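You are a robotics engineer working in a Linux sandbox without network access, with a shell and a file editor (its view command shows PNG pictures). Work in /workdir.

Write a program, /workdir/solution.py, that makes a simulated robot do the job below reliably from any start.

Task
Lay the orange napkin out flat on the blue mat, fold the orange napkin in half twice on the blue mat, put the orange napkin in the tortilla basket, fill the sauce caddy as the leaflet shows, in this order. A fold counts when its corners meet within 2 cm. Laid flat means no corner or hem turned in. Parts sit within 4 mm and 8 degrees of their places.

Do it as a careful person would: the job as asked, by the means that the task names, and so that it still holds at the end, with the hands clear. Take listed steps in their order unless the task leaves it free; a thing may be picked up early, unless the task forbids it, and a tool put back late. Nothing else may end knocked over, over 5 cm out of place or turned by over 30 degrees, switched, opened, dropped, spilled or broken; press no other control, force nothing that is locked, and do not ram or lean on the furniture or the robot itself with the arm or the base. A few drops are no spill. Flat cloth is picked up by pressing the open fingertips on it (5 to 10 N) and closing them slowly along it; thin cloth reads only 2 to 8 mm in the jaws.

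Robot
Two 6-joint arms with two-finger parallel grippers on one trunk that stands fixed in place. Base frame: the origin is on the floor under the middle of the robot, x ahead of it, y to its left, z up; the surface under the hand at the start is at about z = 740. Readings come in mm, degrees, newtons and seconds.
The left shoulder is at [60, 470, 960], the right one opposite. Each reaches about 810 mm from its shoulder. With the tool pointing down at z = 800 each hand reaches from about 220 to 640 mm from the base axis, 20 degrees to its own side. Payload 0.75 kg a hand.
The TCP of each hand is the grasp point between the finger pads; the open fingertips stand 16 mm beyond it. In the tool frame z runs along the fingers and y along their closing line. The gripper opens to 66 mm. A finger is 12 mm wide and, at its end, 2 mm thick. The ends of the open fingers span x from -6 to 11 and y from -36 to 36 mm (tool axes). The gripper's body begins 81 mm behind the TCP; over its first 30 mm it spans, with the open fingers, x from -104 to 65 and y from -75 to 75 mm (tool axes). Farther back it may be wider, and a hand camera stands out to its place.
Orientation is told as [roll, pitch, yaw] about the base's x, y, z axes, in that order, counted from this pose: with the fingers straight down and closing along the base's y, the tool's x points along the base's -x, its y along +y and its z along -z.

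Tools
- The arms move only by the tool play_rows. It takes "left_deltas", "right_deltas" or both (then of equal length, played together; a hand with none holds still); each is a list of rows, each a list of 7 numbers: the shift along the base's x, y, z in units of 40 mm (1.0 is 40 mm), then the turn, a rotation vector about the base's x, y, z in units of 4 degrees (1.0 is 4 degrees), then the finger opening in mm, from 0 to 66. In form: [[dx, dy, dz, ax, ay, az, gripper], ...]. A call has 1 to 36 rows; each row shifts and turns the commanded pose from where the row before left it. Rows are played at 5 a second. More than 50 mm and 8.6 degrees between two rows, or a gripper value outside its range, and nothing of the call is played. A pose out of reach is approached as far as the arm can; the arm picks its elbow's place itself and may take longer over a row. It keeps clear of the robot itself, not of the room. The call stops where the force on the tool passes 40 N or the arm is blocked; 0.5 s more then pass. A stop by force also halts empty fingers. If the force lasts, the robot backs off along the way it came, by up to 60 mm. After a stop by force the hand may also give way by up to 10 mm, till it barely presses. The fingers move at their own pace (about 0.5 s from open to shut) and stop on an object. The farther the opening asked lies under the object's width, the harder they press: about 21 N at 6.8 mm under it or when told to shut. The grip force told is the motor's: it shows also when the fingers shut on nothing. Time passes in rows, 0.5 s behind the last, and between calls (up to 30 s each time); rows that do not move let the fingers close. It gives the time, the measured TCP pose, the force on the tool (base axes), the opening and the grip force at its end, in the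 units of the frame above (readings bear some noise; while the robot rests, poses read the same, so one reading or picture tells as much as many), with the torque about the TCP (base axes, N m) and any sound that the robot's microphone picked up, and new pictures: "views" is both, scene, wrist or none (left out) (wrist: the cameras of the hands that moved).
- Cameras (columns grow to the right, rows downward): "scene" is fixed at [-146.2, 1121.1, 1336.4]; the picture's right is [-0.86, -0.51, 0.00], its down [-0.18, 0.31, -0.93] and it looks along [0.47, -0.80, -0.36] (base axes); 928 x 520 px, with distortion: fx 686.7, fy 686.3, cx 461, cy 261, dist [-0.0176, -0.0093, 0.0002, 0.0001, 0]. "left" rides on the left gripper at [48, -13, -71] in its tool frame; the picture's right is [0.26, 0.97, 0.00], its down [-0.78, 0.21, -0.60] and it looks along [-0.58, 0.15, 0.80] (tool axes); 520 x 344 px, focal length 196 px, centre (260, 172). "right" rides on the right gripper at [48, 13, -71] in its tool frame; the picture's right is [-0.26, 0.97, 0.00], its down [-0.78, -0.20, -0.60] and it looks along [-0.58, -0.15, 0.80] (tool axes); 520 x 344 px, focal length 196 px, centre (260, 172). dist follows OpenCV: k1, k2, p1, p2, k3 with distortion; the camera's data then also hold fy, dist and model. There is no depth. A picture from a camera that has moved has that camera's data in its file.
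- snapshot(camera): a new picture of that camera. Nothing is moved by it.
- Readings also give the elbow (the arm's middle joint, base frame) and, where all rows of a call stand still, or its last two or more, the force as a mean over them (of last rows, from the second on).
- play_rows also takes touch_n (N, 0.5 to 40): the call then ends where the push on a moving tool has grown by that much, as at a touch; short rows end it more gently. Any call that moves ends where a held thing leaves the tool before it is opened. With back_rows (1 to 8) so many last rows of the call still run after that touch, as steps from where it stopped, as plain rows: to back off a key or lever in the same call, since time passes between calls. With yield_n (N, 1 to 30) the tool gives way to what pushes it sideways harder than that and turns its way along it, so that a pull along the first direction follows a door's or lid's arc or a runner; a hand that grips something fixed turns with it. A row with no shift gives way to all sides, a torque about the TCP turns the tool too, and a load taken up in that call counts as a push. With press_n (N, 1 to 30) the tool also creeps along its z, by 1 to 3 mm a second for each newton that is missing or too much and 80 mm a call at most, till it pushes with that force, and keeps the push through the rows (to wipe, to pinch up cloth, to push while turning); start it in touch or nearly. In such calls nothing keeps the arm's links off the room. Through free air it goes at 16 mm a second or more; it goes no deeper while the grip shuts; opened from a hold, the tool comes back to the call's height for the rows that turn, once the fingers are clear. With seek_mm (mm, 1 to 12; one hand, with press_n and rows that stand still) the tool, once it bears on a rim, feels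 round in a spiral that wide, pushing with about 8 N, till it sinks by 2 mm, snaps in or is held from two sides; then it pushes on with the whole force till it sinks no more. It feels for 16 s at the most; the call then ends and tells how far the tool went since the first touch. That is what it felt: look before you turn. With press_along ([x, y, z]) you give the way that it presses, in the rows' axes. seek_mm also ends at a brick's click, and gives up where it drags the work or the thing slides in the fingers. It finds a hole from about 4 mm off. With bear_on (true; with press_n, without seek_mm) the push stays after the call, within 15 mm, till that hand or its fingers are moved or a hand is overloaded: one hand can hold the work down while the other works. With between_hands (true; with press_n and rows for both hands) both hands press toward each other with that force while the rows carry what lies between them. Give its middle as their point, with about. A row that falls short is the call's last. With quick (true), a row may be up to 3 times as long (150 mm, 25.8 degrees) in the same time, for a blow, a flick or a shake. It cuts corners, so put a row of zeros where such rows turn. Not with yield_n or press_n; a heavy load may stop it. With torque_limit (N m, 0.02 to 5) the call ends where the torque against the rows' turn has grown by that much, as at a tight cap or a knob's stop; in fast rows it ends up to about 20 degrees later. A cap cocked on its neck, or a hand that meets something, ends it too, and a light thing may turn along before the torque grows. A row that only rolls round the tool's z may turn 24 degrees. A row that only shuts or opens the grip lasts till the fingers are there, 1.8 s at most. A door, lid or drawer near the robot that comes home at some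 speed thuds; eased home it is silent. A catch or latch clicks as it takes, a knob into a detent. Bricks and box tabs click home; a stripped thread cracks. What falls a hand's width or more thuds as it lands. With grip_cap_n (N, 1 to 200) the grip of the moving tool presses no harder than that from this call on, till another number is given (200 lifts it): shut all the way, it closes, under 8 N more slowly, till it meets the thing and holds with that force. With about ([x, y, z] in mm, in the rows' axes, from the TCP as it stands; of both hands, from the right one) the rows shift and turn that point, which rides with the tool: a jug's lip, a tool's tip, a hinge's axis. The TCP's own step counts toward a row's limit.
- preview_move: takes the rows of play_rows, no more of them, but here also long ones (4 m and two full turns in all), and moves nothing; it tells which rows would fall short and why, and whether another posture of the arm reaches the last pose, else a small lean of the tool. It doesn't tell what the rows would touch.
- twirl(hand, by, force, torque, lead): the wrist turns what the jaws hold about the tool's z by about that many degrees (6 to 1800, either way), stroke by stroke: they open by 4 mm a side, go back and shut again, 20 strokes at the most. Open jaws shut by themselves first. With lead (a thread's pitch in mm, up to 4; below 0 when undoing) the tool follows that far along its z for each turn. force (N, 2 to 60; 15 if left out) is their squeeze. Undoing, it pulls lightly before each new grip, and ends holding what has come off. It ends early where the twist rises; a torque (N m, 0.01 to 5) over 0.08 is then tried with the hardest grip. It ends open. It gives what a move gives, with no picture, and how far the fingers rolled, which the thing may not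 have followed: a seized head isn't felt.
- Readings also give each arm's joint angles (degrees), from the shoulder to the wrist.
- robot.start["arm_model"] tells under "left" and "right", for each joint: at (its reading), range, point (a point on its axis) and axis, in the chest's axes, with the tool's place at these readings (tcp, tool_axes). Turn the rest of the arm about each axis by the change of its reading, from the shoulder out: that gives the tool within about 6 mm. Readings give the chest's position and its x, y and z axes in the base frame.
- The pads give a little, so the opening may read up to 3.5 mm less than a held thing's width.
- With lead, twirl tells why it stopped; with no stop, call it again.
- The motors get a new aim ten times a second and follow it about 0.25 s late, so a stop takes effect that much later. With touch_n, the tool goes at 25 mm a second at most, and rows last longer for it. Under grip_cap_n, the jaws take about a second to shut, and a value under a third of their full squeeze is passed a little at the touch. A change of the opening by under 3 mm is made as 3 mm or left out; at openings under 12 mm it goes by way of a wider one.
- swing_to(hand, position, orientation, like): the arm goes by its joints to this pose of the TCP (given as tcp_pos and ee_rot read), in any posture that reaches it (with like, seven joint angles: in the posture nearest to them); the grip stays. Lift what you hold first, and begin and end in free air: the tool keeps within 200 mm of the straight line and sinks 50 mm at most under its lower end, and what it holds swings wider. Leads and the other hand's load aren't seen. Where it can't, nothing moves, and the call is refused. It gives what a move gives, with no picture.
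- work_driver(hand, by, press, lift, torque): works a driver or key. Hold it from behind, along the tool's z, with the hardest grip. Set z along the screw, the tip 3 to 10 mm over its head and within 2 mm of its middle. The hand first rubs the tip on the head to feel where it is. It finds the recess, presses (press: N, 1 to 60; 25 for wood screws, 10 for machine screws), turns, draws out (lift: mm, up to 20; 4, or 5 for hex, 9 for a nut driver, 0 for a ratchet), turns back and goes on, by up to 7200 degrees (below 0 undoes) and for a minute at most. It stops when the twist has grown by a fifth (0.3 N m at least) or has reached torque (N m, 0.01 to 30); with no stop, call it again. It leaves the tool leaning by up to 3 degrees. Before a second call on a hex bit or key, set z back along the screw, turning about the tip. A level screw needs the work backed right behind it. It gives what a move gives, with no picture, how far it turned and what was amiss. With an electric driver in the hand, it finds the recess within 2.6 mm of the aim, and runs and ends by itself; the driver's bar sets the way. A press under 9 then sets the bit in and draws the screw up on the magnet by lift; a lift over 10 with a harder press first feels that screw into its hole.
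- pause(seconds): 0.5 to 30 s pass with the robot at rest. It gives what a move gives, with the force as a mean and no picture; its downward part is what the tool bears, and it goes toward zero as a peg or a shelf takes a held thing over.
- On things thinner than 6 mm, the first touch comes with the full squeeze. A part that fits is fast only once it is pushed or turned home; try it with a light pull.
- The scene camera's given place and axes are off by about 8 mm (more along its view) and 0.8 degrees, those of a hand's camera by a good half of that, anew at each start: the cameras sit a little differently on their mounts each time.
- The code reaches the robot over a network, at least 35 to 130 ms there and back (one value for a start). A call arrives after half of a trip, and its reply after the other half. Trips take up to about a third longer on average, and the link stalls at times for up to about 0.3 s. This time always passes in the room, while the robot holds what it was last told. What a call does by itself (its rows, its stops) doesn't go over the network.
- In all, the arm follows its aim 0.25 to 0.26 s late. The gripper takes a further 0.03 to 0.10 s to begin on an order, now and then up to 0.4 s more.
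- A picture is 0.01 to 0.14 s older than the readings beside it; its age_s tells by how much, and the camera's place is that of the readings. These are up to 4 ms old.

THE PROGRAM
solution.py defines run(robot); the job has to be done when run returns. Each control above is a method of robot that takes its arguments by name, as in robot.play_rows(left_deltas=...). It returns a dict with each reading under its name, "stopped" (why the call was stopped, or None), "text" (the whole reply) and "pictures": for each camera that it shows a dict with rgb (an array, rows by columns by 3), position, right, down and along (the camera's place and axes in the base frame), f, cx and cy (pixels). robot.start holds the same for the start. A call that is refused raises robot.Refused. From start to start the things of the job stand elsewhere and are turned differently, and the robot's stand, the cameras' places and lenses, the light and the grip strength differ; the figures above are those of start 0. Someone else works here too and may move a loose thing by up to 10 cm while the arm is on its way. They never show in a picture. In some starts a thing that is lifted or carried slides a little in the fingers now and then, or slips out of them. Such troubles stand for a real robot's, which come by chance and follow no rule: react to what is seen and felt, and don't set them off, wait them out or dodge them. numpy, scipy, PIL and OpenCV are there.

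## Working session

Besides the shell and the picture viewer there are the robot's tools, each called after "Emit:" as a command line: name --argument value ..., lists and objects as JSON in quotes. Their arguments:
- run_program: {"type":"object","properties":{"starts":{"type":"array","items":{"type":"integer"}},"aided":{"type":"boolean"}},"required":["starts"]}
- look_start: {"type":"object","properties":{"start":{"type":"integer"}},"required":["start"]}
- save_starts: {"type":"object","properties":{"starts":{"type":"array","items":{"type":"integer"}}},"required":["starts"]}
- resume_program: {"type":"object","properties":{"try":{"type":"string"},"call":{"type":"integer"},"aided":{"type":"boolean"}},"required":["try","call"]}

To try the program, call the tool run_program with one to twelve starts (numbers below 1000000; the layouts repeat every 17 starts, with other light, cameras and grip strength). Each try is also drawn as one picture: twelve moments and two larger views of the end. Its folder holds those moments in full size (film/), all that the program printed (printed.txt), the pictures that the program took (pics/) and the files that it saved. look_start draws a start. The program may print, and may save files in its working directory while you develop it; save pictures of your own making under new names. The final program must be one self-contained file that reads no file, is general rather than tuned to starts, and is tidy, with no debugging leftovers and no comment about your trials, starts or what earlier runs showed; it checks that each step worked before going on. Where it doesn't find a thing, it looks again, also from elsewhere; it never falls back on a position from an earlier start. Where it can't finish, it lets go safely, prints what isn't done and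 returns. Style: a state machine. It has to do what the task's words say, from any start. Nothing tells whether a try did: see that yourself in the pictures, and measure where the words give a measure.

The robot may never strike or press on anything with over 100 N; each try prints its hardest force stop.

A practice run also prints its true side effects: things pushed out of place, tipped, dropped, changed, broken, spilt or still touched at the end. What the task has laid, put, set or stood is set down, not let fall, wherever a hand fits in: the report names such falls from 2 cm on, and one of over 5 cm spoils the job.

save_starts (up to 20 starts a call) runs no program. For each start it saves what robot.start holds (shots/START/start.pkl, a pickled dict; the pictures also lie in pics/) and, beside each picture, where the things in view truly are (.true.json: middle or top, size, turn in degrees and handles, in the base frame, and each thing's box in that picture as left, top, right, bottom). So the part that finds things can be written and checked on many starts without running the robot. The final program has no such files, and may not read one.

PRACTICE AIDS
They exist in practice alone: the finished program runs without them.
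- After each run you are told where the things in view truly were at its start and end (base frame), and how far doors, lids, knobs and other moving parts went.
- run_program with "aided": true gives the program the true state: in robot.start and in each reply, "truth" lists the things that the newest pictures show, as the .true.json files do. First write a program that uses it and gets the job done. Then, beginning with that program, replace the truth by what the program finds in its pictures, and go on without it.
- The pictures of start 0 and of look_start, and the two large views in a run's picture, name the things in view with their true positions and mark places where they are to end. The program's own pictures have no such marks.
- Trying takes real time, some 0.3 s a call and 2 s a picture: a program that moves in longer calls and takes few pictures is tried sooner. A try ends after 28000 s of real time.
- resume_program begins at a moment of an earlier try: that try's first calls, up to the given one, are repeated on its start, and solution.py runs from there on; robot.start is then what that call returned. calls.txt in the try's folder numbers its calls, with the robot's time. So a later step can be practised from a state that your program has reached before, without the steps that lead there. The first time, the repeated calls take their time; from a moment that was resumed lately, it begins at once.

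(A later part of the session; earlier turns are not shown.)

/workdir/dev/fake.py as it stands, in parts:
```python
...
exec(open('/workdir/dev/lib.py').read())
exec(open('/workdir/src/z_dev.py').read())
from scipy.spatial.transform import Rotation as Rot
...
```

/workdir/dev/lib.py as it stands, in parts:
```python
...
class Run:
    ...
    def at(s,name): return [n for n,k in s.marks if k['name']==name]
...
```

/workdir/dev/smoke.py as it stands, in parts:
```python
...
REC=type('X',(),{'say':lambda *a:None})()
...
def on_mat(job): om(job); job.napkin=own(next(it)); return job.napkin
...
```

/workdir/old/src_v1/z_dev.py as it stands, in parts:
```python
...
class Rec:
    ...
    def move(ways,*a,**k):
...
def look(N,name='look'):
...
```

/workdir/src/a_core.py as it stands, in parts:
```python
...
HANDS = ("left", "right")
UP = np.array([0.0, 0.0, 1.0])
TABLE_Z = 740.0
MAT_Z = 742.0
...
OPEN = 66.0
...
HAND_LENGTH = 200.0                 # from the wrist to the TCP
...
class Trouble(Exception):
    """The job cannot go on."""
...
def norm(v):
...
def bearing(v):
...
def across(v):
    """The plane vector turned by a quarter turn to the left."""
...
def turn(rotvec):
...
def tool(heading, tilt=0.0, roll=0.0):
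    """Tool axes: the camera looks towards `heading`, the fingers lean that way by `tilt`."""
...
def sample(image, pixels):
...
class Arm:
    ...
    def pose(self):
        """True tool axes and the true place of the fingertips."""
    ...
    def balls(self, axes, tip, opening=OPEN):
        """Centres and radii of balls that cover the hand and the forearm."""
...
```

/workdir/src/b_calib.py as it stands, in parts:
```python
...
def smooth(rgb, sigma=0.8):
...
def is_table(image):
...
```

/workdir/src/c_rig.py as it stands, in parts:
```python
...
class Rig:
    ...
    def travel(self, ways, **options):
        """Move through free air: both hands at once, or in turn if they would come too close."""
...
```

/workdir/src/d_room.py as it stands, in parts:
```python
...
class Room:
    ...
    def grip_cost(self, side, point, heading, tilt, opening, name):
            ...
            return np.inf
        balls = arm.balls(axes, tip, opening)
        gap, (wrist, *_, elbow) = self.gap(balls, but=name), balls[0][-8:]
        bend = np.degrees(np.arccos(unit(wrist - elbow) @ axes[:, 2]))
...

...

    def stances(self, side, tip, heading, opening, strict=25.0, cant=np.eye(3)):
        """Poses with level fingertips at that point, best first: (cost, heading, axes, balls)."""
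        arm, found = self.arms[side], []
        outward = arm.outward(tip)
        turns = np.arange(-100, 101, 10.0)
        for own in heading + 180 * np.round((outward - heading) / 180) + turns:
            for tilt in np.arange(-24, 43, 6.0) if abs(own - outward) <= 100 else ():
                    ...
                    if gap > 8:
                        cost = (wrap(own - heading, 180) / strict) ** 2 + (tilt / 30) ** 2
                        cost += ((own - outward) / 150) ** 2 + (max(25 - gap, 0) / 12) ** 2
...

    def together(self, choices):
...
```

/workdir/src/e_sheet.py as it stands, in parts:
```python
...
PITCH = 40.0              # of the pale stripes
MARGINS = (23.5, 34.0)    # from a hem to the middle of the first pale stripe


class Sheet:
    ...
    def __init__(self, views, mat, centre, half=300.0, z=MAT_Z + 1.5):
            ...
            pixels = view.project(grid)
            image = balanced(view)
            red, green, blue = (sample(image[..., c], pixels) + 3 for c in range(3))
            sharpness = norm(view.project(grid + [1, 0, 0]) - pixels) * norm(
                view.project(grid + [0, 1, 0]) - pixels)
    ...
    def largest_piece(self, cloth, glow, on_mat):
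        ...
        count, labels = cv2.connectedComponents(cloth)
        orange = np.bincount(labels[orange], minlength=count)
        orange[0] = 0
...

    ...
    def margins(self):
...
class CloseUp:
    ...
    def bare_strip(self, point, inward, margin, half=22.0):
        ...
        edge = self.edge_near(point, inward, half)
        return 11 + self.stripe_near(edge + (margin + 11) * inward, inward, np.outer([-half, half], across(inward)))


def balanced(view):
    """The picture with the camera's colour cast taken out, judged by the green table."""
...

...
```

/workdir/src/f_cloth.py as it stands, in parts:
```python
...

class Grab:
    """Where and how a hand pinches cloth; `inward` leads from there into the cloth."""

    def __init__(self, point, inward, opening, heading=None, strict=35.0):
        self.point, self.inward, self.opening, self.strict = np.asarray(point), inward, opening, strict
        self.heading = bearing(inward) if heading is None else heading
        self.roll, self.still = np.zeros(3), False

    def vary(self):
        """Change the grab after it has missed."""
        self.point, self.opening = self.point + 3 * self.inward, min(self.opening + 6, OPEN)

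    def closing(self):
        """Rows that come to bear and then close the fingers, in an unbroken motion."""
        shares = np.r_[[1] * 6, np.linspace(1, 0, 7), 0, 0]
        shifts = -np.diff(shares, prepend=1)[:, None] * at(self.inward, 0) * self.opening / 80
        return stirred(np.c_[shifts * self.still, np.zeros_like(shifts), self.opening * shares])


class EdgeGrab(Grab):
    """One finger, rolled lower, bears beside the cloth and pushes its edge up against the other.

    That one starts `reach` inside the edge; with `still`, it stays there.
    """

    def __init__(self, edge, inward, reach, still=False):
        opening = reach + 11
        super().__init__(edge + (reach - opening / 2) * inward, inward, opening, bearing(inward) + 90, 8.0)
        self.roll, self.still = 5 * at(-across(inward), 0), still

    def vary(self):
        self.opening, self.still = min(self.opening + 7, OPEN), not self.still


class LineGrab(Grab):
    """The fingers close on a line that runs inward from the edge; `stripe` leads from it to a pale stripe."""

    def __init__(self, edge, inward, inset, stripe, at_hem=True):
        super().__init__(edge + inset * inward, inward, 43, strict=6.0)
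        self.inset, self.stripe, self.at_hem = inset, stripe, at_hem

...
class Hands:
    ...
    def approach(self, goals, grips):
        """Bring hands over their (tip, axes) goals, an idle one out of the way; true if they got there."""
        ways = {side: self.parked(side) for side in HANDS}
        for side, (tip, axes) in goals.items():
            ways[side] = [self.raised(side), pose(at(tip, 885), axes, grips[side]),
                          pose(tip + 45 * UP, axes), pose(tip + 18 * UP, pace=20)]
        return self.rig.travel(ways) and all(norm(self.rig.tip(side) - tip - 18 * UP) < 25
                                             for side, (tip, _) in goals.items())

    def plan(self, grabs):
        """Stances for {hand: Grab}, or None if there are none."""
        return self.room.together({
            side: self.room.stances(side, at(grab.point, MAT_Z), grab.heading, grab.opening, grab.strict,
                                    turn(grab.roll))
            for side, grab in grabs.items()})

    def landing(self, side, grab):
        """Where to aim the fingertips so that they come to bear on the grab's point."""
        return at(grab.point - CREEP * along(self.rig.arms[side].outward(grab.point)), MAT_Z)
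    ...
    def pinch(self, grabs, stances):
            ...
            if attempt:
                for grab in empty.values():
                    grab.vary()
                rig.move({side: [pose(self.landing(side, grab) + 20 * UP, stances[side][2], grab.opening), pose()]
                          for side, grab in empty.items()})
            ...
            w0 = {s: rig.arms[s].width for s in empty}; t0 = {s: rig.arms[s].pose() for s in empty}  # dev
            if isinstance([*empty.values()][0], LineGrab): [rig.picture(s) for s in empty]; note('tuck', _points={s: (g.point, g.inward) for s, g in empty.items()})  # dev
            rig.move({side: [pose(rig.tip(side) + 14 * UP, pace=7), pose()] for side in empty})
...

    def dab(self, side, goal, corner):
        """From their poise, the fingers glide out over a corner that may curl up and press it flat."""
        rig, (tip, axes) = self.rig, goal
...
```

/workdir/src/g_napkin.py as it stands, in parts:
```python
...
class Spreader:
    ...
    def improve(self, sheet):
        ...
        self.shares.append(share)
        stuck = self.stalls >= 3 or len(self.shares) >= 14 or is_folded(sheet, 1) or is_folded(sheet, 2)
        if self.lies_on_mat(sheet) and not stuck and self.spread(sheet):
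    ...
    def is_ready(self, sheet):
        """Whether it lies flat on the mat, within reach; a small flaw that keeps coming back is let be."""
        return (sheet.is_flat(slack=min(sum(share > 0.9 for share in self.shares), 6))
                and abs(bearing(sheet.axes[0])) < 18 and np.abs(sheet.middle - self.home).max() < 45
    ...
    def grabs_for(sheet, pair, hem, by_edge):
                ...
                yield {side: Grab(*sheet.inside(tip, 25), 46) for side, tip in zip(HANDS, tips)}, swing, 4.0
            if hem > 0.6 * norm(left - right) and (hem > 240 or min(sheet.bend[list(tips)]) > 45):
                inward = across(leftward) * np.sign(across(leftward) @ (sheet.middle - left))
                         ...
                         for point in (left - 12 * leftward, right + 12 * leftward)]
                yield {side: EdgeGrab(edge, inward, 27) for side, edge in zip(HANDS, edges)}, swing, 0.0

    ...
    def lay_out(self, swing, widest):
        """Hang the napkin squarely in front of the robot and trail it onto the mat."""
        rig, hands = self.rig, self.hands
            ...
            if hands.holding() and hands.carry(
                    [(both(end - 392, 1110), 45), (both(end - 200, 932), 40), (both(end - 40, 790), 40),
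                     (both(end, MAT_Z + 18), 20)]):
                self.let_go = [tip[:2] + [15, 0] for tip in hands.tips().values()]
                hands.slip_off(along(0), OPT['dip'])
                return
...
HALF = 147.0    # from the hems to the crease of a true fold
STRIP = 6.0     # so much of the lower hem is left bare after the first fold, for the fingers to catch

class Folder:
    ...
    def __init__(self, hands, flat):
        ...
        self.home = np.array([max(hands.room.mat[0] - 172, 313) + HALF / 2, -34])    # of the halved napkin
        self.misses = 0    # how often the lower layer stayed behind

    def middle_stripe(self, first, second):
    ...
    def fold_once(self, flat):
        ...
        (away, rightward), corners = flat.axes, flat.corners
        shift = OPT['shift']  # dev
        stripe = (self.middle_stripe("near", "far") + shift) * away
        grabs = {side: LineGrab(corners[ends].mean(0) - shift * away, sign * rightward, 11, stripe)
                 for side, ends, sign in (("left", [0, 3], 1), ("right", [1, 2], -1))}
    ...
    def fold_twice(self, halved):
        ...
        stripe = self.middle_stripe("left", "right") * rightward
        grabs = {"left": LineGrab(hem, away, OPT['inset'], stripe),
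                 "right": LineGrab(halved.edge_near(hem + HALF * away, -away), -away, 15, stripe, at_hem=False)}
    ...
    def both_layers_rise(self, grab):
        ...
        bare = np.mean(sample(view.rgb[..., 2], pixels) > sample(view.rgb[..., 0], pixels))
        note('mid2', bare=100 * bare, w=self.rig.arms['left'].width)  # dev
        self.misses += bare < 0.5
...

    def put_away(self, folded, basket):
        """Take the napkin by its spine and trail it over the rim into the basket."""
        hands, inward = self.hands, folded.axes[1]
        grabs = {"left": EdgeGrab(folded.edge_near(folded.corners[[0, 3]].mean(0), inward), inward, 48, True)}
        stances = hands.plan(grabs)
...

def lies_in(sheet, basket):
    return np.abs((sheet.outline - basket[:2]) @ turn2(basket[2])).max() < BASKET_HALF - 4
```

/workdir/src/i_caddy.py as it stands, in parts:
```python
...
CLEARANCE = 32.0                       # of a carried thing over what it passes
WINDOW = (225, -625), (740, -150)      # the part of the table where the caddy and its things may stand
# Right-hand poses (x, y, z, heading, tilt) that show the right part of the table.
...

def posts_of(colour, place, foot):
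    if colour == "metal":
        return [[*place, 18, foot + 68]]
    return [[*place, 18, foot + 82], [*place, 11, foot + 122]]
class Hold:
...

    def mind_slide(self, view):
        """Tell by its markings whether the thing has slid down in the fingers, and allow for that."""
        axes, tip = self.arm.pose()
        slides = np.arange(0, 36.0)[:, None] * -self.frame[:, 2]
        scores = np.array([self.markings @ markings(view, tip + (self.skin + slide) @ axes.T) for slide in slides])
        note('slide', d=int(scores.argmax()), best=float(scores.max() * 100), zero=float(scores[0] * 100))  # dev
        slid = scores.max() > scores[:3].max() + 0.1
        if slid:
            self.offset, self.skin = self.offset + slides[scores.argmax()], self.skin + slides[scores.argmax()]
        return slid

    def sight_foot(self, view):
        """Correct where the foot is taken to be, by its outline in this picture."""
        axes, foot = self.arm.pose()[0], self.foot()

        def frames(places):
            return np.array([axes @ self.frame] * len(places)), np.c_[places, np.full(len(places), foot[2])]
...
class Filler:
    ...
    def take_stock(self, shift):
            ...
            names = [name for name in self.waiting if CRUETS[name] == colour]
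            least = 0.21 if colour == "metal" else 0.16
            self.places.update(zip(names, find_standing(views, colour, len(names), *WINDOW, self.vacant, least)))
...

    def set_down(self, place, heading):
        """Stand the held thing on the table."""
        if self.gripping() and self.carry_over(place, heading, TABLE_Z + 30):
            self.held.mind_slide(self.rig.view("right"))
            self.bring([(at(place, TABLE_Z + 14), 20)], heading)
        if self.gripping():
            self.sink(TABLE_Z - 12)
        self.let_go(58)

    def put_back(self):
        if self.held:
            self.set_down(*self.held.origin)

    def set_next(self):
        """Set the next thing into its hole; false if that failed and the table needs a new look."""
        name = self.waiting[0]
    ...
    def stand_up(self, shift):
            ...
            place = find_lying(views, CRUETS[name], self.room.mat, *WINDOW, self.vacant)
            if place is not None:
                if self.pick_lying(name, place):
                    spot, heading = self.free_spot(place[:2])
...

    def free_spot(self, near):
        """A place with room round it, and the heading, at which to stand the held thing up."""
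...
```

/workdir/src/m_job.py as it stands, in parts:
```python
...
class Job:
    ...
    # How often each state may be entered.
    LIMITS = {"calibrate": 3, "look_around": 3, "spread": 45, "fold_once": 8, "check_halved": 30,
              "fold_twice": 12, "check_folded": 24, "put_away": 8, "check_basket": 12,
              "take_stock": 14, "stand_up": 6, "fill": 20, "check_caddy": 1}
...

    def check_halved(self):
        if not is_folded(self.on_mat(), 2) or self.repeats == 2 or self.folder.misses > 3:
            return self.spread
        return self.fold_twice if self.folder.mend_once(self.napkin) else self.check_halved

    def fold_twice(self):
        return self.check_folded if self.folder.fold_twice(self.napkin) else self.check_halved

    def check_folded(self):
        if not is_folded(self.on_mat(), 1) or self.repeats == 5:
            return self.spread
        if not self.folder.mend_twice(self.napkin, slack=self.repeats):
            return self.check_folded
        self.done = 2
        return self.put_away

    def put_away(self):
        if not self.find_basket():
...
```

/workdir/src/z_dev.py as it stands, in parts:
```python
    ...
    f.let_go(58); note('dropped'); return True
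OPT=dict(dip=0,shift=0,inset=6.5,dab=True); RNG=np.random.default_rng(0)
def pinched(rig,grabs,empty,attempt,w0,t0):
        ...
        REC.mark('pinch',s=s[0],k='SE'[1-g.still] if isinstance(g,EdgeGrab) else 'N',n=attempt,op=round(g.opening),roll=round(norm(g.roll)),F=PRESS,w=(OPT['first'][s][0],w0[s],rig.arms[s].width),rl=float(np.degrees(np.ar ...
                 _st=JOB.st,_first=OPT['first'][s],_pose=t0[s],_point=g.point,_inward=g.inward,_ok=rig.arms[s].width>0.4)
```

```bash
cd /workdir; cat > tmp/ed.py <<'E'
def sub(p,a,b,cnt=1):
    s=open(p).read(); assert s.count(a)>=1,(p,a); assert cnt==0 or s.count(a)==cnt,(p,a,s.count(a)); open(p,'w').write(s.replace(a,b))
def between(p,a,b,new):
    s=open(p).read(); i=s.index(a); j=s.index(b,i) if b else len(s); open(p,'w').write(s[:i]+new+s[j:])
E
cat > tmp/e1.py <<'E'
exec(open('tmp/ed.py').read())
p='src/e_sheet.py'
sub(p,'''            image = balanced(view)
            red, green, blue = (sample(image[..., c], pixels) + 3 for c in range(3))
''','''            red, green, blue = (sample(part, pixels) + 3 for part in unclipped(view))
''')
between(p,'def balanced(view):',None,'''def table_colour(view):
    """The colour of the green table in this picture, or a usual one."""
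    table = is_table(smooth(view.rgb)) & (view.free > 0) & (view.rgb.max(2) < 250)
    return np.median(view.rgb[table], 0) if table.sum() > 2000 else 160 * TABLE_HUE


def balanced(view):
    """The picture with the camera's colour cast taken out, judged by the table."""
    colour = table_colour(view)
    return np.float32(view.rgb * TABLE_HUE * colour[1] / colour)


def unclipped(view):
    """Red, green and blue of the balanced picture, with the red put back into overexposed orange."""
    red, green, blue = np.moveaxis(balanced(view), -1, 0)
    clipped = (view.rgb[..., 0] > 240) & (view.rgb[..., 2] < 140)
    return np.maximum(red, clipped * np.minimum(green / 0.58, 1.36 * table_colour(view)[1])), green, blue
''')
sub(p,'''MARGINS = (23.5, 34.0)    # from a hem to the middle of the first pale stripe
''','''MARGINS = (23.5, 34.0)    # from a hem to the middle of the first pale stripe
TABLE_HUE = np.array([0.82, 1.0, 0.77])
''')
sub(p,"orange = np.bincount(labels[orange], minlength=count)","orange = np.bincount(labels[orange | on_mat], minlength=count)")
sub(p,"return 11 + self.stripe_near(edge + (margin + 11) * inward,","return 14 + self.stripe_near(edge + (margin + 14) * inward,")

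p='src/d_room.py'
sub(p,'''def stances(self, side, tip, heading, opening, strict=25.0, cant=np.eye(3)):
        """Poses with level fingertips at that point, best first: (cost, heading, axes, balls)."""
        arm, found = self.arms[side], []
        outward = arm.outward(tip)
        turns = np.arange(-100, 101, 10.0)
        for own in heading + 180 * np.round((outward - heading) / 180) + turns:''','''def stances(self, side, grab):
        """Poses for a Grab, best first: (cost, heading, axes, balls)."""
        arm, tip, heading, found = self.arms[side], at(grab.point, MAT_Z), grab.heading, []
        outward, cant = arm.outward(tip), turn(grab.roll)
        for own in heading + 180 * np.round((outward - heading) / 180) + np.arange(-100, 101, 10.0):''')
sub(p,"balls = arm.balls(axes, tip, opening)\n                    gap","balls = arm.balls(axes, tip, grab.opening)\n                    gap")
sub(p,"/ strict) ** 2 + (tilt / 30) ** 2","/ grab.strict) ** 2 + ((tilt - grab.tilt) / 30) ** 2")

p='src/f_cloth.py'
between(p,'class Grab:','class LineGrab','''class Grab:
    """Where and how a hand pinches cloth; `inward` leads from there into the cloth."""

    def __init__(self, point, inward, opening, heading=None, strict=35.0):
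        self.point, self.inward, self.opening, self.strict = np.asarray(point), inward, opening, strict
        self.heading = bearing(inward) if heading is None else heading
        self.roll, self.tilt, self.still = np.zeros(3), 0, False
        self.sink, self.halt = 0, False  # dev

    def vary(self):
        """Change the grab after it has missed."""
        self.point, self.opening = self.point + 3 * self.inward, min(self.opening + 6, OPEN)

    def closing(self):
        """Rows that come to bear and then close the fingers, in an unbroken motion."""
        shares = np.r_[[1] * 6, np.linspace(1, 0, 7), 0, 0]
        if self.halt: shares = np.r_[[1] * 5, 0.8, 0.6, 0.45, 0.45, 0.45, 0.45, 0.25, 0.05, 0, 0]  # dev
        shifts = -np.diff(shares, prepend=1)[:, None] * at(self.inward * self.still * self.opening / 2, -self.sink) / 40
        return stirred(np.c_[shifts, np.zeros_like(shifts), self.opening * shares])


class EdgeGrab(Grab):
    """One finger, rolled lower, bears beside the cloth and pushes its edge up against the other.

    They meet `depth` inside the edge; with `still`, the inner one stays where it starts.
    """

    def __init__(self, edge, inward, depth, still=False):
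        super().__init__(edge + depth * inward, inward, 2 * depth + 22, bearing(inward) + 90, 8.0)
        self.roll, self.still = 5 * at(-across(inward), 0), still
        self.edge, self.depth = edge, depth  # dev
        if not still: self.vary(); self.tilt = RNG.choice([0, 20])  # dev

    def vary(self):
        if self.still: return  # dev
        self.depth = RNG.choice([9, 13, 17]); self.point = self.edge + self.depth * self.inward; self.opening = 2 * self.depth + 20  # dev
        self.roll = RNG.choice([2.5, 5, 7.5]) * at(-across(self.inward), 0); self.sink = RNG.choice([0, 4]); self.halt = RNG.random() < 0.5  # dev


''')
between(p,'''        ways = {side: self.parked(side) for side in HANDS}
        for side, (tip, axes) in goals.items():''','''    def landing(''','''        ways = {side: self.parked(side) for side in HANDS}
        for side, (tip, axes) in goals.items():
            ways[side] = [self.raised(side), pose(at(tip, 885), axes, grips[side]),
                          pose(tip + 45 * UP, axes), pose(tip + 18 * UP, pace=20)]
        # Hands that end one behind the other take their places and turn before they close in.
        if len(goals) == 2 and goals["left"][0][1] - goals["right"][0][1] < 90:
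            for side, (tip, axes) in goals.items():
                ways[side].insert(1, pose(at(tip + [0, 85 * self.rig.arms[side].sign, 0], 885), axes, grips[side]))
        return self.rig.travel(ways) and all(norm(self.rig.tip(side) - tip - 18 * UP) < 25
                                             for side, (tip, _) in goals.items())

    def plan(self, grabs):
        """Stances for {hand: Grab}, or None if there are none."""
        return self.room.together({side: self.room.stances(side, grab) for side, grab in grabs.items()})

''')
sub(p,'''                for grab in empty.values():
                    grab.vary()
''','''                for side, grab in empty.items():
                    old = grab.roll  # dev
                    grab.vary()
                    stances[side] = stances[side][:2] + (turn(grab.roll - old) @ stances[side][2],)  # dev
''')
sub(p,"if isinstance([*empty.values()][0], LineGrab): [rig","if isinstance([*empty.values()][0], (LineGrab, EdgeGrab)): [rig")
between(p,'''
    def dab(self''',None,'')

p='src/g_napkin.py'
sub(p,''' or len(self.shares) >= 14 or is_folded(sheet, 1) or is_folded(sheet, 2)''',''' or len(self.shares) >= 14 or is_folded(sheet, 1)''')
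sub(p,"slack=min(sum(share > 0.9 for share in self.shares), 6))","slack=min(sum(share > 0.9 for share in self.shares) / 2, 4))")
sub(p,"if hem > 0.6 * norm(left - right) and (hem > 240 or min(sheet.bend[list(tips)]) > 45):","if (hem > 0.6 * norm(left - right) and (hem > 240 or min(sheet.bend[list(tips)]) > 45)\n                    and not is_folded(sheet, 2)):")
sub(p,"EdgeGrab(edge, inward, 27)","EdgeGrab(edge, inward, 13)")
sub(p,'''        """Hang the napkin squarely in front of the robot and trail it onto the mat."""''','''        """Hang the napkin squarely in front of the table and trail it onto the mat.

        The table's edge wipes its foot, so that no corner turns under.
        """''')
sub(p,'''[(both(end - 392, 1110), 45), (both(end - 200, 932), 40), (both(end - 40, 790), 40),
                     (both(end, MAT_Z + 18), 20)]):''','''[(both(end - back, z), pace) for back, z, pace in (
                        (392, 1110, 45), (385, 1003, 30), (255, 990, 26), (190, 930, 36), (40, 790, 40),
                        (0, MAT_Z + 18, 20))]):''')
sub(p,"OPT['dip']","dip=11")
sub(p,"STRIP = 6.0 ","STRIP = 7.5 ")
sub(p,'''        self.misses = 0    # how often the lower layer stayed behind
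''','''        self.strip = STRIP    # as it was last seen
        self.deeper = 0       # how much farther in than at its end the two hems are to be pinched
''')
sub(p,'''        shift = OPT['shift']  # dev
        stripe = (self.middle_stripe("near", "far") + shift) * away''','''        stripe = self.middle_stripe("near", "far") * away''')
sub(p,"corners[ends].mean(0) - shift * away,","corners[ends].mean(0),")
sub(p,"LineGrab(hem, away, OPT['inset'], stripe)","LineGrab(hem, away, max(self.strip + 0.5 + self.deeper, 6.5), stripe)")
between(p,"        note('mid2'","    def put_away",'''        both = self.rig.arms["left"].width > 1.9
        note('mid2', bare=100 * bare, w=self.rig.arms['left'].width, inset=float(grab.inset))  # dev
        self.deeper += -2 if bare < 0.5 else 0 if both else 2
        return bare >= 0.5 and both

    def mend(self, halved):
        """Draw the top layer square, with an even strip of the lower hem left bare; true once it lies so."""
        hands, (away, rightward), corners = self.hands, halved.axes, halved.corners
        hems = {side: halved.edge_near(corners[:2].mean(0) + aside * rightward, away)
                for side, aside in zip(HANDS, (-92, 92))}
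        goals = hands.poise({side: hem + 48 * away for side, hem in hems.items()}, bearing(away), MAT_Z + 4)
        overhangs = 2 * (halved.sides()[[3, 1]] - HALF - 2.5)
        for attempt in range(5 if goals else 0):
            views = {side: hands.close_up(side, MAT_Z + 2.5) for side in HANDS}
            strips = np.array([views[side].bare_strip(hems[side], away, self.margins["near"]) for side in HANDS])
            flanks = np.array([max(views[side].bare_strip(corner + 45 * away, way * rightward, self.margins[side]), 0)
                               for side, corner, way in zip(HANDS, corners, (1, -1))])
            note('strips', mm=np.r_[strips, flanks], _hems=hems, _away=away, P=REC.state())  # dev
            if flanks.sum() > 15 + 10 * (abs(strips[0] - strips[1]) > 10):
                return False    # a side is turned in
            # Where nothing lies bare, the top layer overhangs, and the side is longer for it.
            shifts = STRIP - np.where(strips > 3.5, strips, -np.maximum(overhangs, 0))
            aside = flanks[1] - flanks[0]
            if np.abs(shifts).max() < 2.6 + attempt / 3 and abs(aside) < 5 + attempt:
                self.strip = strips.mean()
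                return True
            overhangs -= shifts
            hands.nudge(goals, {side: shift * away + (0.8 * aside - arm.sign) * rightward
                                for (side, arm), shift in zip(self.rig.arms.items(), shifts)})
        return False

''')
sub(p,"inward, 48, True)","inward, 18.5, True)")
sub(p,'''def lies_in(''','''def is_neat(sheet, slack):
    """Whether the outline is that of four quarters squarely on one another."""
    sides = HALF + 2 + np.array([0, STRIP / 2, -1, STRIP / 2])
    return is_folded(sheet, 1) and np.abs(sheet.sides() - sides).max() < 7 + slack


def lies_in(''')

p='src/m_job.py'
between(p,'    def check_halved(self):','    def put_away','''    def check_halved(self):
        napkin = self.on_mat()
        return self.fold_twice if is_folded(napkin, 2) and self.folder.mend(napkin) else self.spread

    def fold_twice(self):
        if self.folder.fold_twice(self.napkin):
            return self.check_folded
        self.folder.misses += 1
        return self.check_halved if self.folder.misses < 4 else self.spread

    def check_folded(self):
        if not is_neat(self.on_mat(), slack=self.visits["check_folded"] / 2):
            return self.spread
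        self.done = 2
        return self.put_away

''')
sub('src/g_napkin.py','''        self.deeper = 0  ''','''        self.misses = 0       # how often the second fold has failed
        self.deeper = 0  ''')
sub(p,'"spread": 45, "fold_once": 8, "check_halved": 30,\n              "fold_twice": 12, "check_folded": 24,','"spread": 80, "fold_once": 12, "check_halved": 30,\n              "fold_twice": 24, "check_folded": 16,')

p='src/i_caddy.py'
sub(p,'least = 0.21 if colour == "metal" else 0.16','least = 0.19 if colour == "metal" else 0.13')
sub(p,"(740, -150)      #","(740, -100)      #")
between(p,"    def mind_slide(self, view):","    def sight_foot",'''    def mind_slide(self, view):
        """Tell by its markings whether the thing has slid down in the fingers, and allow for that."""
        axes, tip = self.arm.pose()
        slides = np.arange(0, 36.0)[:, None] * -self.frame[:, 2]
        scores = np.array([self.markings @ markings(view, tip + (self.skin + slide) @ axes.T) for slide in slides])
        note('slide', d=int(scores.argmax()), best=float(scores.max() * 100), zero=float(scores[0] * 100))  # dev
        if scores.max() > scores[:3].max() + 0.1:
            self.offset, self.skin = self.offset + slides[scores.argmax()], self.skin + slides[scores.argmax()]

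    def mind_neck(self):
        """Narrow fingers hold a bottle by its neck: take its foot to hang as low as it may."""
        upright = self.frame[:, 2]
        if self.arm.width < 30:
            self.offset = self.offset - (self.offset @ upright + 114) * upright

''')
between(p,"    def set_down(self, place, heading):","    def put_back",'''    def set_down(self, place, heading):
        """Stand the held thing on the table, even if it has slid down to its neck."""
        for _ in range(2):
            self.held.mind_neck()
            firm = self.gripping()
            if self.arm.width > 8 and (self.carry_over(place, heading, TABLE_Z + 30) or not firm):
                break
        if self.gripping():
            self.held.mind_slide(self.rig.view("right"))
        if self.arm.width > 8:
            self.bring([(at(place, TABLE_Z + 14), 20)], heading)
            self.sink(TABLE_Z - (12 if self.gripping() else 36))
        self.let_go(58)

''')
between(p,"            if place is not None:\n                if self.pick_lying","    def free_spot",'''            if place is None:
                continue
            if self.lying_grip(name, place, UPENDING)[0] > 10:
                place = self.lay_on_mat(name, place)
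            if place is not None and self.pick_lying(name, place, UPENDING):
                spot, heading = self.free_spot(place[:2])
                self.held.heading, self.held.origin = heading, (spot, heading)
                self.bring([(at(spot, 900), 25)], heading)
                self.put_back()
            return True
        return False

    def lying_grip(self, name, place, grips):
        """The best (cost, turn, tilt) of these grips for a lying thing."""
        options = []
        for turned, tilt, more in grips:
            waist, heading = at(place, TABLE_Z + RADIUS + 4), place[2] + turned
            wrist = waist - HAND_LENGTH * tool(heading, tilt)[:, 2]
            more += max(235 - norm((wrist - self.arm.shoulder)[:2]), 0) / 2
            options.append((self.room.grip_cost("right", waist, heading, tilt, OPEN, name) + more, turned, tilt))
        return min(options)

    def pick_lying(self, name, place, grips):
        """Grip a lying thing and lift it; true if it is held."""
        rig, waist = self.rig, at(place, TABLE_Z + RADIUS + 4)
        cost, turned, tilt = self.lying_grip(name, place, grips)
        note('fallen', k=name, place=place, cost=cost, turned=turned, tilt=tilt)  # dev
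        if np.isinf(cost):
            raise Trouble(f"the {name} lies where the hand cannot take it")
        axes = tool(place[2] + turned, tilt)
        over = waist - 75 * axes[:, 2]
        view, = rig.look({"right": [self.hands.raised("right", 905), pose(at(over, 905), axes, OPEN), pose(over, pace=25)]})
        place = fit_outline([view], profile_of(CRUETS[name]), lying, place, [9, 9, 12])[0]
        axes, ((upright,), (foot,)) = tool(place[2] + turned, tilt), lying(place[None])
        tip = at(place, waist[2]) + 14 * axes[:, 2]
        rig.move({"right": [pose(at(tip, over[2] - 15), axes, pace=15), pose(tip + 10 * UP, pace=15)]})
        if rig.move({"right": [pose(tip, axes, pace=5), pose(), pose(grip=0), pose()]}) and self.gripping():
            self.held = Hold(name, self.arm, place[2] + turned, tilt + (-90 if turned else 90), upright, foot,
                             rig.view("right"))
            if rig.move({"right": [pose(tip + 20 * UP, pace=10), pose(at(tip, 940), pace=30)]}) and self.gripping():
                return True
        self.let_go(OPEN)
        return False

    def lay_on_mat(self, name, place):
        """Move a lying thing to where the hand has room to stand it up; gives its new place, or None."""
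        _, turned, tilt = self.lying_grip(name, place, SHIFTING)
        goal = min((np.r_[self.room.mat[0], -135, angle] for angle in range(0, 360, 10)), key=lambda goal: (
            self.lying_grip(name, goal, UPENDING)[0] + self.lying_grip(name, goal, [(turned, tilt, 0)])[0]))
        if not self.pick_lying(name, place, SHIFTING):
            return None
        axes = tool(goal[2] + turned, tilt)
        tip = at(goal, MAT_Z + RADIUS + 6) + 14 * axes[:, 2]
        self.rig.move({"right": [pose(at(tip, 940), axes, pace=35), pose(tip + 15 * UP, pace=25), pose(tip, pace=5)]})
        laid = self.gripping()
        self.let_go(OPEN)
        return goal if laid else None

''')
sub(p,'''

def posts_of(''','''# Grips on a lying thing: the hand's turn from the bearing of its top, the tilt and a penalty.
UPENDING = ((0, -30, 0), (0, -22, 1), (0, -37, 1), (180, 37, 5), (180, 44, 6))    # leaning over the top
SHIFTING = [(turned, tilt, abs(tilt) / 15) for turned in (0, 180) for tilt in range(-30, 31, 10)]


def posts_of(''')
sub('src/z_dev.py',"_st=JOB.st,_first","par=[float(x) for x in (getattr(g,'depth',0),norm(g.roll),g.sink,g.halt,np.degrees(np.arcsin(-R[2,0])).round())],_st=JOB.st,_first")
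sub('src/z_dev.py',"OPT=dict(dip=0,shift=0,inset=6.5,dab=True)","OPT=dict()")
E
python3 tmp/e1.py && cat dev/smoke.py dev/smoke2.py && sed -n 1,60p dev/fake.py
```

```text
"runs the built solution.py on a stand-in robot"
import runpy,os,sys
src=open('/workdir/dev/fake.py').read(); exec(src.replace("Arm.needed_lead=","_x="))
r=Run('026_start22'); G=runpy.run_path('/workdir/solution.py'); g=G['run'].__globals__
os.makedirs('/workdir/tmp/x_start0',exist_ok=True); os.chdir('/workdir/tmp/x_start0')
REC=type('X',(),{'say':lambda *a:None})()
rob=Fake(start_of(5)); rob.least=1.5; g['survey']=lambda rig,lift=0:r.mat; g['Arm'].needed_lead=lambda s,j: np.zeros(6)
S=[sheet_at(r,n) for n in(r.at('look')[1],r.at('look')[3],118,148,163,220,231,241,241,241,241)]
def own(sh):
    o=g['Sheet'].__new__(g['Sheet']); o.__dict__.update(sh.__dict__); return o
om=g['Job'].on_mat; it=iter(S+[S[-1]]*999)
def on_mat(job): om(job); job.napkin=own(next(it)); return job.napkin
g['Job'].on_mat=on_mat; g['find_basket']=lambda v:np.array([370,330,5.]); g['Job'].LIMITS.update(spread=5,take_stock=2)
g['Spreader'].is_ready=lambda s,sh:sh.is_flat(6)
G['run'](rob); print('smoke ok',rob.t)
"the caddy on a stand-in robot, with the finders replaced by the truth"
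exec(open('/workdir/dev/fake.py').read())
def dev_drop(f): return False
fs,fo=find_standing,fit_outline
for num in map(int,sys.argv[1:]):
    T=truth(num); r=Run(f'026_start{20+(num-20)%17}') if (num-20)%17<12 else None
    job=fake(num,r.mat); f=job.filler; REC._r.least=35; job.st='fill'
    k=[k for m,k in r.marks if k['name']=='state' and k['to']=='spread'][0]; j=thaw(k['_job']); f.caddy=j.filler.caddy; f.room.leaflet=j.hands.room.leaflet
    f.places={n:np.array([t for k,t in T.items() if n.split()[0] in k and n.split()[1] in k and 'centre' in t][0]['centre'][:2]) for n in CRUETS}; [f.room.posts.pop(k) for k in list(f.room.posts) if k!='basket']; f.post_all()
    find_standing=lambda v,c,n,a,b,*x:[(np.array(a)+b)/2]; fit_caddy=lambda v,g,e:(g,999); stands_in=lambda *a:True; f.told_apart=True
    fit_outline=lambda v,p,fr,x,*a,**k:(np.array(x),1)
    for dropdir in(0,100,200,290):
        c=plane((330,-560),(480,-280),0)[::10,::10,:2].reshape(-1,2); P=f.room.posts_but('red bottle'); p=np.r_[c[(norm(c[:,None]-P[:,:2])-P[:,2]).min(1).argmax()],dropdir]
        try:
            if f.pick_lying('red bottle',p):
                spot,h=f.free_spot(p[:2]); f.held.heading,f.held.origin=h,(spot,h); f.bring([(at(spot,900),25)],h); f.put_back()
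        except Trouble as e: print(e)
    while f.waiting: print(f.set_next(),end=' ')
    f.all_stand(SHIFTS); REC.txt.flush(); L=open('dev.txt').read().split('\n'); print(num,REC.t); print('\n'.join([l[:150] for l in L if 'unreach' in l or '!!' in l or 'fallen' in l or 'spot' in l][:14]))
"a kinematic stand-in that only checks that the code runs"
exec(open('/workdir/dev/lib.py').read())
exec(open('/workdir/src/z_dev.py').read())
from scipy.spatial.transform import Rotation as Rot
class Fake:
    class Refused(Exception): pass
    def __init__(s,st):
        s.start=st; s.r={k:v for k,v in st.items() if k!='pictures'}; s.a={h:Arm(h,st) for h in HANDS}; s.t=0; s.pics=st['pictures']; s.least=1.5
    def play_rows(s,**k):
        n=0
        for h in HANDS:
            if h+'_deltas' not in k: continue
            a=s.a[h]; R,p,q=a.read_axes,a.read_tcp,a.joints; rows=k[h+'_deltas']; assert 1<=len(rows)<=36 and n in(0,len(rows)); n=len(rows)
            for row in rows:
                f=3 if k.get('quick') else 1
                assert norm(row[:3])*40<=50*f and norm(row[3:6])*4<=8.6*f and 0<=row[6]<=66,row
                p=p+40*np.array(row[:3]); R=turn(4*np.array(row[3:6]))@R; q=a.solve(R,p,q)
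                if norm(a.forward(q)[1]-p)>3 or (q<a.limits[:,0]).any() or (q>a.limits[:,1]).any(): REC.say('   unreachable',h,p,q)
            J=np.zeros(7); J[Arm.JOINTS]=q
            s.r.update({h+'_tcp_pos':p,h+'_ee_rot':Rot.from_matrix(R@np.diag([-1.,1,-1])).as_euler('xyz',degrees=True),h+'_joint angles':J,h+'_gripper_width':max(row[6],s.least),h+'_finger_force':21}); a.note(s.r)
        s.t+=n*.2+.5; return dict(s.r,t=round(s.t,1),stopped=None,text='',pictures={})
    def snapshot(s,camera): return dict(pictures={camera:dict(s.pics[camera],rgb=s.pics[camera]['rgb'])},text='')
Arm.needed_lead=lambda s,j: np.zeros(6)
def fake(num,mat):
    os.makedirs('/workdir/tmp/x_start0',exist_ok=True); os.chdir('/workdir/tmp/x_start0')
    robot=Rec(Fake(start_of(num%17))); job=Job(robot); job.hands=Hands(job.rig,Room(job.rig.arms,mat)); job.spreader,job.filler=Spreader(job.hands),Filler(job.hands)
    T=truth(num)
    for k,t in T.items():
        if 'bottle' in k or 'shaker' in k: job.hands.room.posts[k]=[[*t['centre'][:2],18,t['foot_top_z'][1]]]
    job.basket=np.array([370,330,5.]); job.hands.room.posts['basket']=basket_posts(job.basket)
    job.hands.room.leaflet=(mat[:2]+[200,-300],along(90))
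    globals()['JOB']=job; job.st='x'
    return job
def sheet_at(r,n,**k):
    V=[r.view(*x) for x in r.raws if n-1<=x[0]<=n and x[1] in HANDS]; return Sheet(V,r.mat,r.mat)
```

```bash
cd /workdir && wc -l src/*.py && cat dev/f3.py && cat dev/build.sh && cat src/z_dev.py
```

```text
   328 src/a_core.py
   146 src/b_calib.py
   180 src/c_rig.py
   114 src/d_room.py
   236 src/e_sheet.py
   290 src/f_cloth.py
   339 src/g_napkin.py
   336 src/h_things.py
   415 src/i_caddy.py
   187 src/m_job.py
    92 src/z_dev.py
  2663 total
def redirect(job,name):
    if REC.t>OPT['until'] and name not in('check_basket','check_folded','check_halved'): raise Trouble('time')
    if OPT['caddy']:
        if name=='spread': return 'take_stock'
        if name=='take_stock' and job.visits[name]>=6 or name=='check_caddy':
            print('caddy',REC.t,job.filler.waiting,job.filler.all_stand(SHIFTS)); OPT['caddy']=False; return 'spread'
        return name
    if name=='take_stock':
        print('BASKET',job.visits['spread'],REC.t,REC.state().split(' ',1)[-1])
        if not OPT.get('whole'): raise Trouble('enough')
    if name in('fold_once','fold_twice','put_away'): print(name,job.visits['spread'],REC.t,REC.state().split(' ',1)[-1])
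    return name
def run(robot):
    robot=Rec(robot); v=robot.num
    OPT.update(caddy=False,whole=True,until=540,dip=11*(v%2),shift=9.6*(v//2%2),dab=v//4%2==0,inset=6.5)
    job=Job(robot)
    try: return job.run()
    except Exception: robot.say(traceback.format_exc()); print('CRASH',traceback.format_exc()[-300:])
#!/bin/bash
# build.sh [experiment file] : dev build;  build.sh final : clean build
cd /workdir
if [ "$1" == final ]; then cat src/[a-y]_*.py | grep -v '# dev$' > solution.py; grep -n 'OPT\|note(' solution.py | grep -v 'def note\|\.note(' ; else cat src/[a-y]_*.py src/z_dev.py $1 > solution.py; fi
python3 -m py_compile solution.py && wc -l solution.py


# ======== development harness ========
import pickle, os, time, sys, re, traceback, io, zlib, glob
class Rec:
    def __init__(s, robot):
        globals()['REC']=s; s._r=robot; s.start=robot.start; s.Refused=robot.Refused; s.truth={}; s.n=0; s.f=open('log.pkl','wb'); s.txt=open('dev.txt','w',buffering=1); s.t=0
        s.num=int(re.search(r'start(\d+)',os.getcwd()).group(1)); s.keep('start',{},robot.start)
    def keep(s,name,k,r):
        for t in r.get('truth',[]) or []: s.truth[t['name']+('T' if 'top' in t else '')]=t
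        q=dict(r); q['pictures']={c:dict(p,rgb=cv2.imencode('.jpg',p['rgb'][...,::-1],[cv2.IMWRITE_JPEG_QUALITY,98,cv2.IMWRITE_JPEG_SAMPLING_FACTOR,cv2.IMWRITE_JPEG_SAMPLING_FACTOR_444])[1].tobytes()) for c,p in (r.get('pictures') or {}).items()}
        s.put(name,k,q)
    def put(s,name,k,q): pickle.dump((s.n,name,k,q),s.f); s.f.flush()
    def say(s,*a): print(*a,file=s.txt)
    def mark(s,name,/,**k): s.put('mark',dict(k,name=name),{}); s.say('==',name,' '.join('%s=%s'%(a,str(np.round(b,1).tolist() if isinstance(b,(np.ndarray,float)) else b).replace(' ','')) for a,b in k.items() if not a.startswith('_')),s.state() if name in('look','inbasket','heap','over') else '')
    def state(s):
        n=s.truth.get('orange napkin')
        if not n: return ''
        c=np.array(n['own_corners']); D=norm(c[:,None,:2]-c[None,:,:2])
        return 'C%s P%s D%.0f o%s'%(str(c.astype(int).tolist()).replace(' ',''),str(np.sort(D[np.triu_indices(4,1)]).round().astype(int).tolist()).replace(' ',''),norm(c[:,None]-c).max(),n['lies_open'])
    def corners(s): return np.array(s.truth['orange napkin']['own_corners'])
    def __getattr__(s,name):
        def f(**k):
            t=time.time(); r=getattr(s._r,name)(**k); s.n+=1; s.keep(name,k,r); s.t=r.get('t') or s.t
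            n=[x for x in r.get('truth',[]) or [] if 'napkin' in x['name']]
            s.say(s.n,name[:5],'w%.0f'%(time.time()-t),'t',r.get('t'),{a:b for a,b in k.items() if 'deltas' not in a and a!='views'} or '',r.get('stopped') or '',*re.findall(r'(\w+) hand out of reach.*?\((.*?;.*?)\)',r.get('text','')),
                  *['%s %s %s F%s w%s'%(h[0],np.round(r[h+'_tcp_pos']).astype(int),np.round(r[h+'_ee_rot']).astype(int),np.round(r[h+'_force']).astype(int),r[h+'_gripper_width']) for h in HANDS if h+'_deltas' in k and h+'_tcp_pos' in r],
                  'C %s %s'%(str(np.array(n[0]['own_corners'],int).tolist()).replace(' ',''),n[0]['lies_open']) if n else '', r.get('sound') or '')
            return r
        return f
def note(name,**k): REC.mark(name,**k)
class _P(pickle.Pickler):
    def persistent_id(s,o):
        if o is globals().get('REC'): return 'robot'
        if isinstance(o,type) and o.__name__ in ('Job','Rig','Arm','Room','Hands','Spreader','Folder','Filler','Sheet','View','Grab','EdgeGrab','LineGrab'): return 'cls:'+o.__name__
class _U(pickle.Unpickler):
    def persistent_load(s,p): return globals().get('REC') if p=='robot' else globals()[p[4:]]
def thaw(b): return _U(io.BytesIO(zlib.decompress(b))).load()
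def redirect(job,name): return name
def enter(job,state):
    globals()['JOB']=job
    name=redirect(job,state.__name__); job.st=name
    keep=job.rig.reply; job.rig.reply={k:v for k,v in keep.items() if k!='pictures'}
    nap=job.napkin
    if name not in('fold_once','fold_twice','put_away'): job.napkin=None
    b=io.BytesIO(); _P(b).dump(job); job.napkin=nap
    note('state',to=name,n=REC.n,t=REC.t,_job=zlib.compress(b.getvalue(),1))
    return getattr(job,name)
_move=Rig.move
def _watched(rig,ways,*a,**k):
    job=globals().get('JOB')
    if not job or not job.hands: return _move(rig,ways,*a,**k)
    room=job.hands.room; W=in_step(ways); P={s:x.pose() for s,x in rig.arms.items()}; gr=999; ga=rig.closest(ways)
    but=job.filler.waiting[0] if job.st=='fill' and job.filler.waiting else None
    for n in range(max(map(len,W.values()))):
        Q=dict(P)
        for s,w in W.items(): Q[s]=(P[s][0] if w[n][1] is None else w[n][1],P[s][1] if w[n][0] is None else np.array(w[n][0],float)); Q[s]=(rig.arms[s].leaned(Q[s][1],Q[s][0]),Q[s][1])
        for u in np.linspace(0,1,7)[1:]:
            for s in W: gr=min(gr,room.gap(rig.arms[s].balls(turn(turn_of(Q[s][0]@P[s][0].T)*u)@P[s][0],P[s][1]+(Q[s][1]-P[s][1])*u,40),but))
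        P=Q
    if ga<15 or gr<3: REC.say('   !! gap arms %.0f room %.0f'%(ga,gr))
    r=_move(rig,ways,*a,**k)
    e={s[0]:np.round(rig.tip(s)-P[s][1],1).tolist() for s in W if norm(rig.tip(s)-P[s][1])>5}
    if e: REC.say('   miss',e)
    return r
Rig.move=_watched
def resume(robot,src,call):
    "the job of an earlier try as it was at that call"
    L=[]; f=open(glob.glob(f'/workdir/runs/{src}')[0]+'/log.pkl','rb')
    while True:
        try: L.append(pickle.load(f))
        except Exception: break
    k=[k for n,name,k,r in L if name=='mark' and k['name']=='state' and n==call][-1]
    st=dict(L[0][3]); st.update({a:v for a,v in robot.start.items() if a!='arm_model'}); robot.start=st
    robot=Rec(robot); job=thaw(k['_job'])
    robot.mark('cal',mat=job.hands.room.mat,_arms={h:a.errors for h,a in job.rig.arms.items()})
    robot.run=int(re.search(r'/(\d+)_start',os.getcwd()).group(1))
    return job,getattr(job,k['to'])
def dev_drop(f):
    if f.held.name not in OPT.get('drop',[]): return False
    OPT['drop'].remove(f.held.name); rig=f.rig; p=f.held.foot(); d=OPT.get('dropdir',0)
    f.bring([(p+14*UP,10),(at(p,885),30)],f.held.heading)
    c=plane((330,-560),(480,-280),0)[::10,::10,:2].reshape(-1,2); P=f.room.posts_but(f.held.name); q=c[(norm(c[:,None]-P[:,:2])-P[:,2]).min(1).argmax()]
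    ax=turn(50*at(along(d),0))@tool(f.arm.outward(q),0)
    rig.move({'right':[pose(at(q,930),tool(f.arm.outward(q),0),pace=30),pose(at(q,880),ax,pace=20),pose(),pose(grip=66),pose()]})
    f.let_go(58); note('dropped'); return True
OPT=dict(); RNG=np.random.default_rng(0)
def pinched(rig,grabs,empty,attempt,w0,t0):
    for s in empty:
        g=grabs[s]; R=t0[s][0]; y=R[:,1]*np.sign(R[:2,1]@g.inward)
        REC.mark('pinch',s=s[0],k='SE'[1-g.still] if isinstance(g,EdgeGrab) else 'N',n=attempt,op=round(g.opening),roll=round(norm(g.roll)),F=PRESS,w=(OPT['first'][s][0],w0[s],rig.arms[s].width),rl=float(np.degrees(np.arcsin(y[2]))),
                 par=[float(x) for x in (getattr(g,'depth',0),norm(g.roll),g.sink,g.halt,np.degrees(np.arcsin(-R[2,0])).round())],_st=JOB.st,_first=OPT['first'][s],_pose=t0[s],_point=g.point,_inward=g.inward,_ok=rig.arms[s].width>0.4)
```

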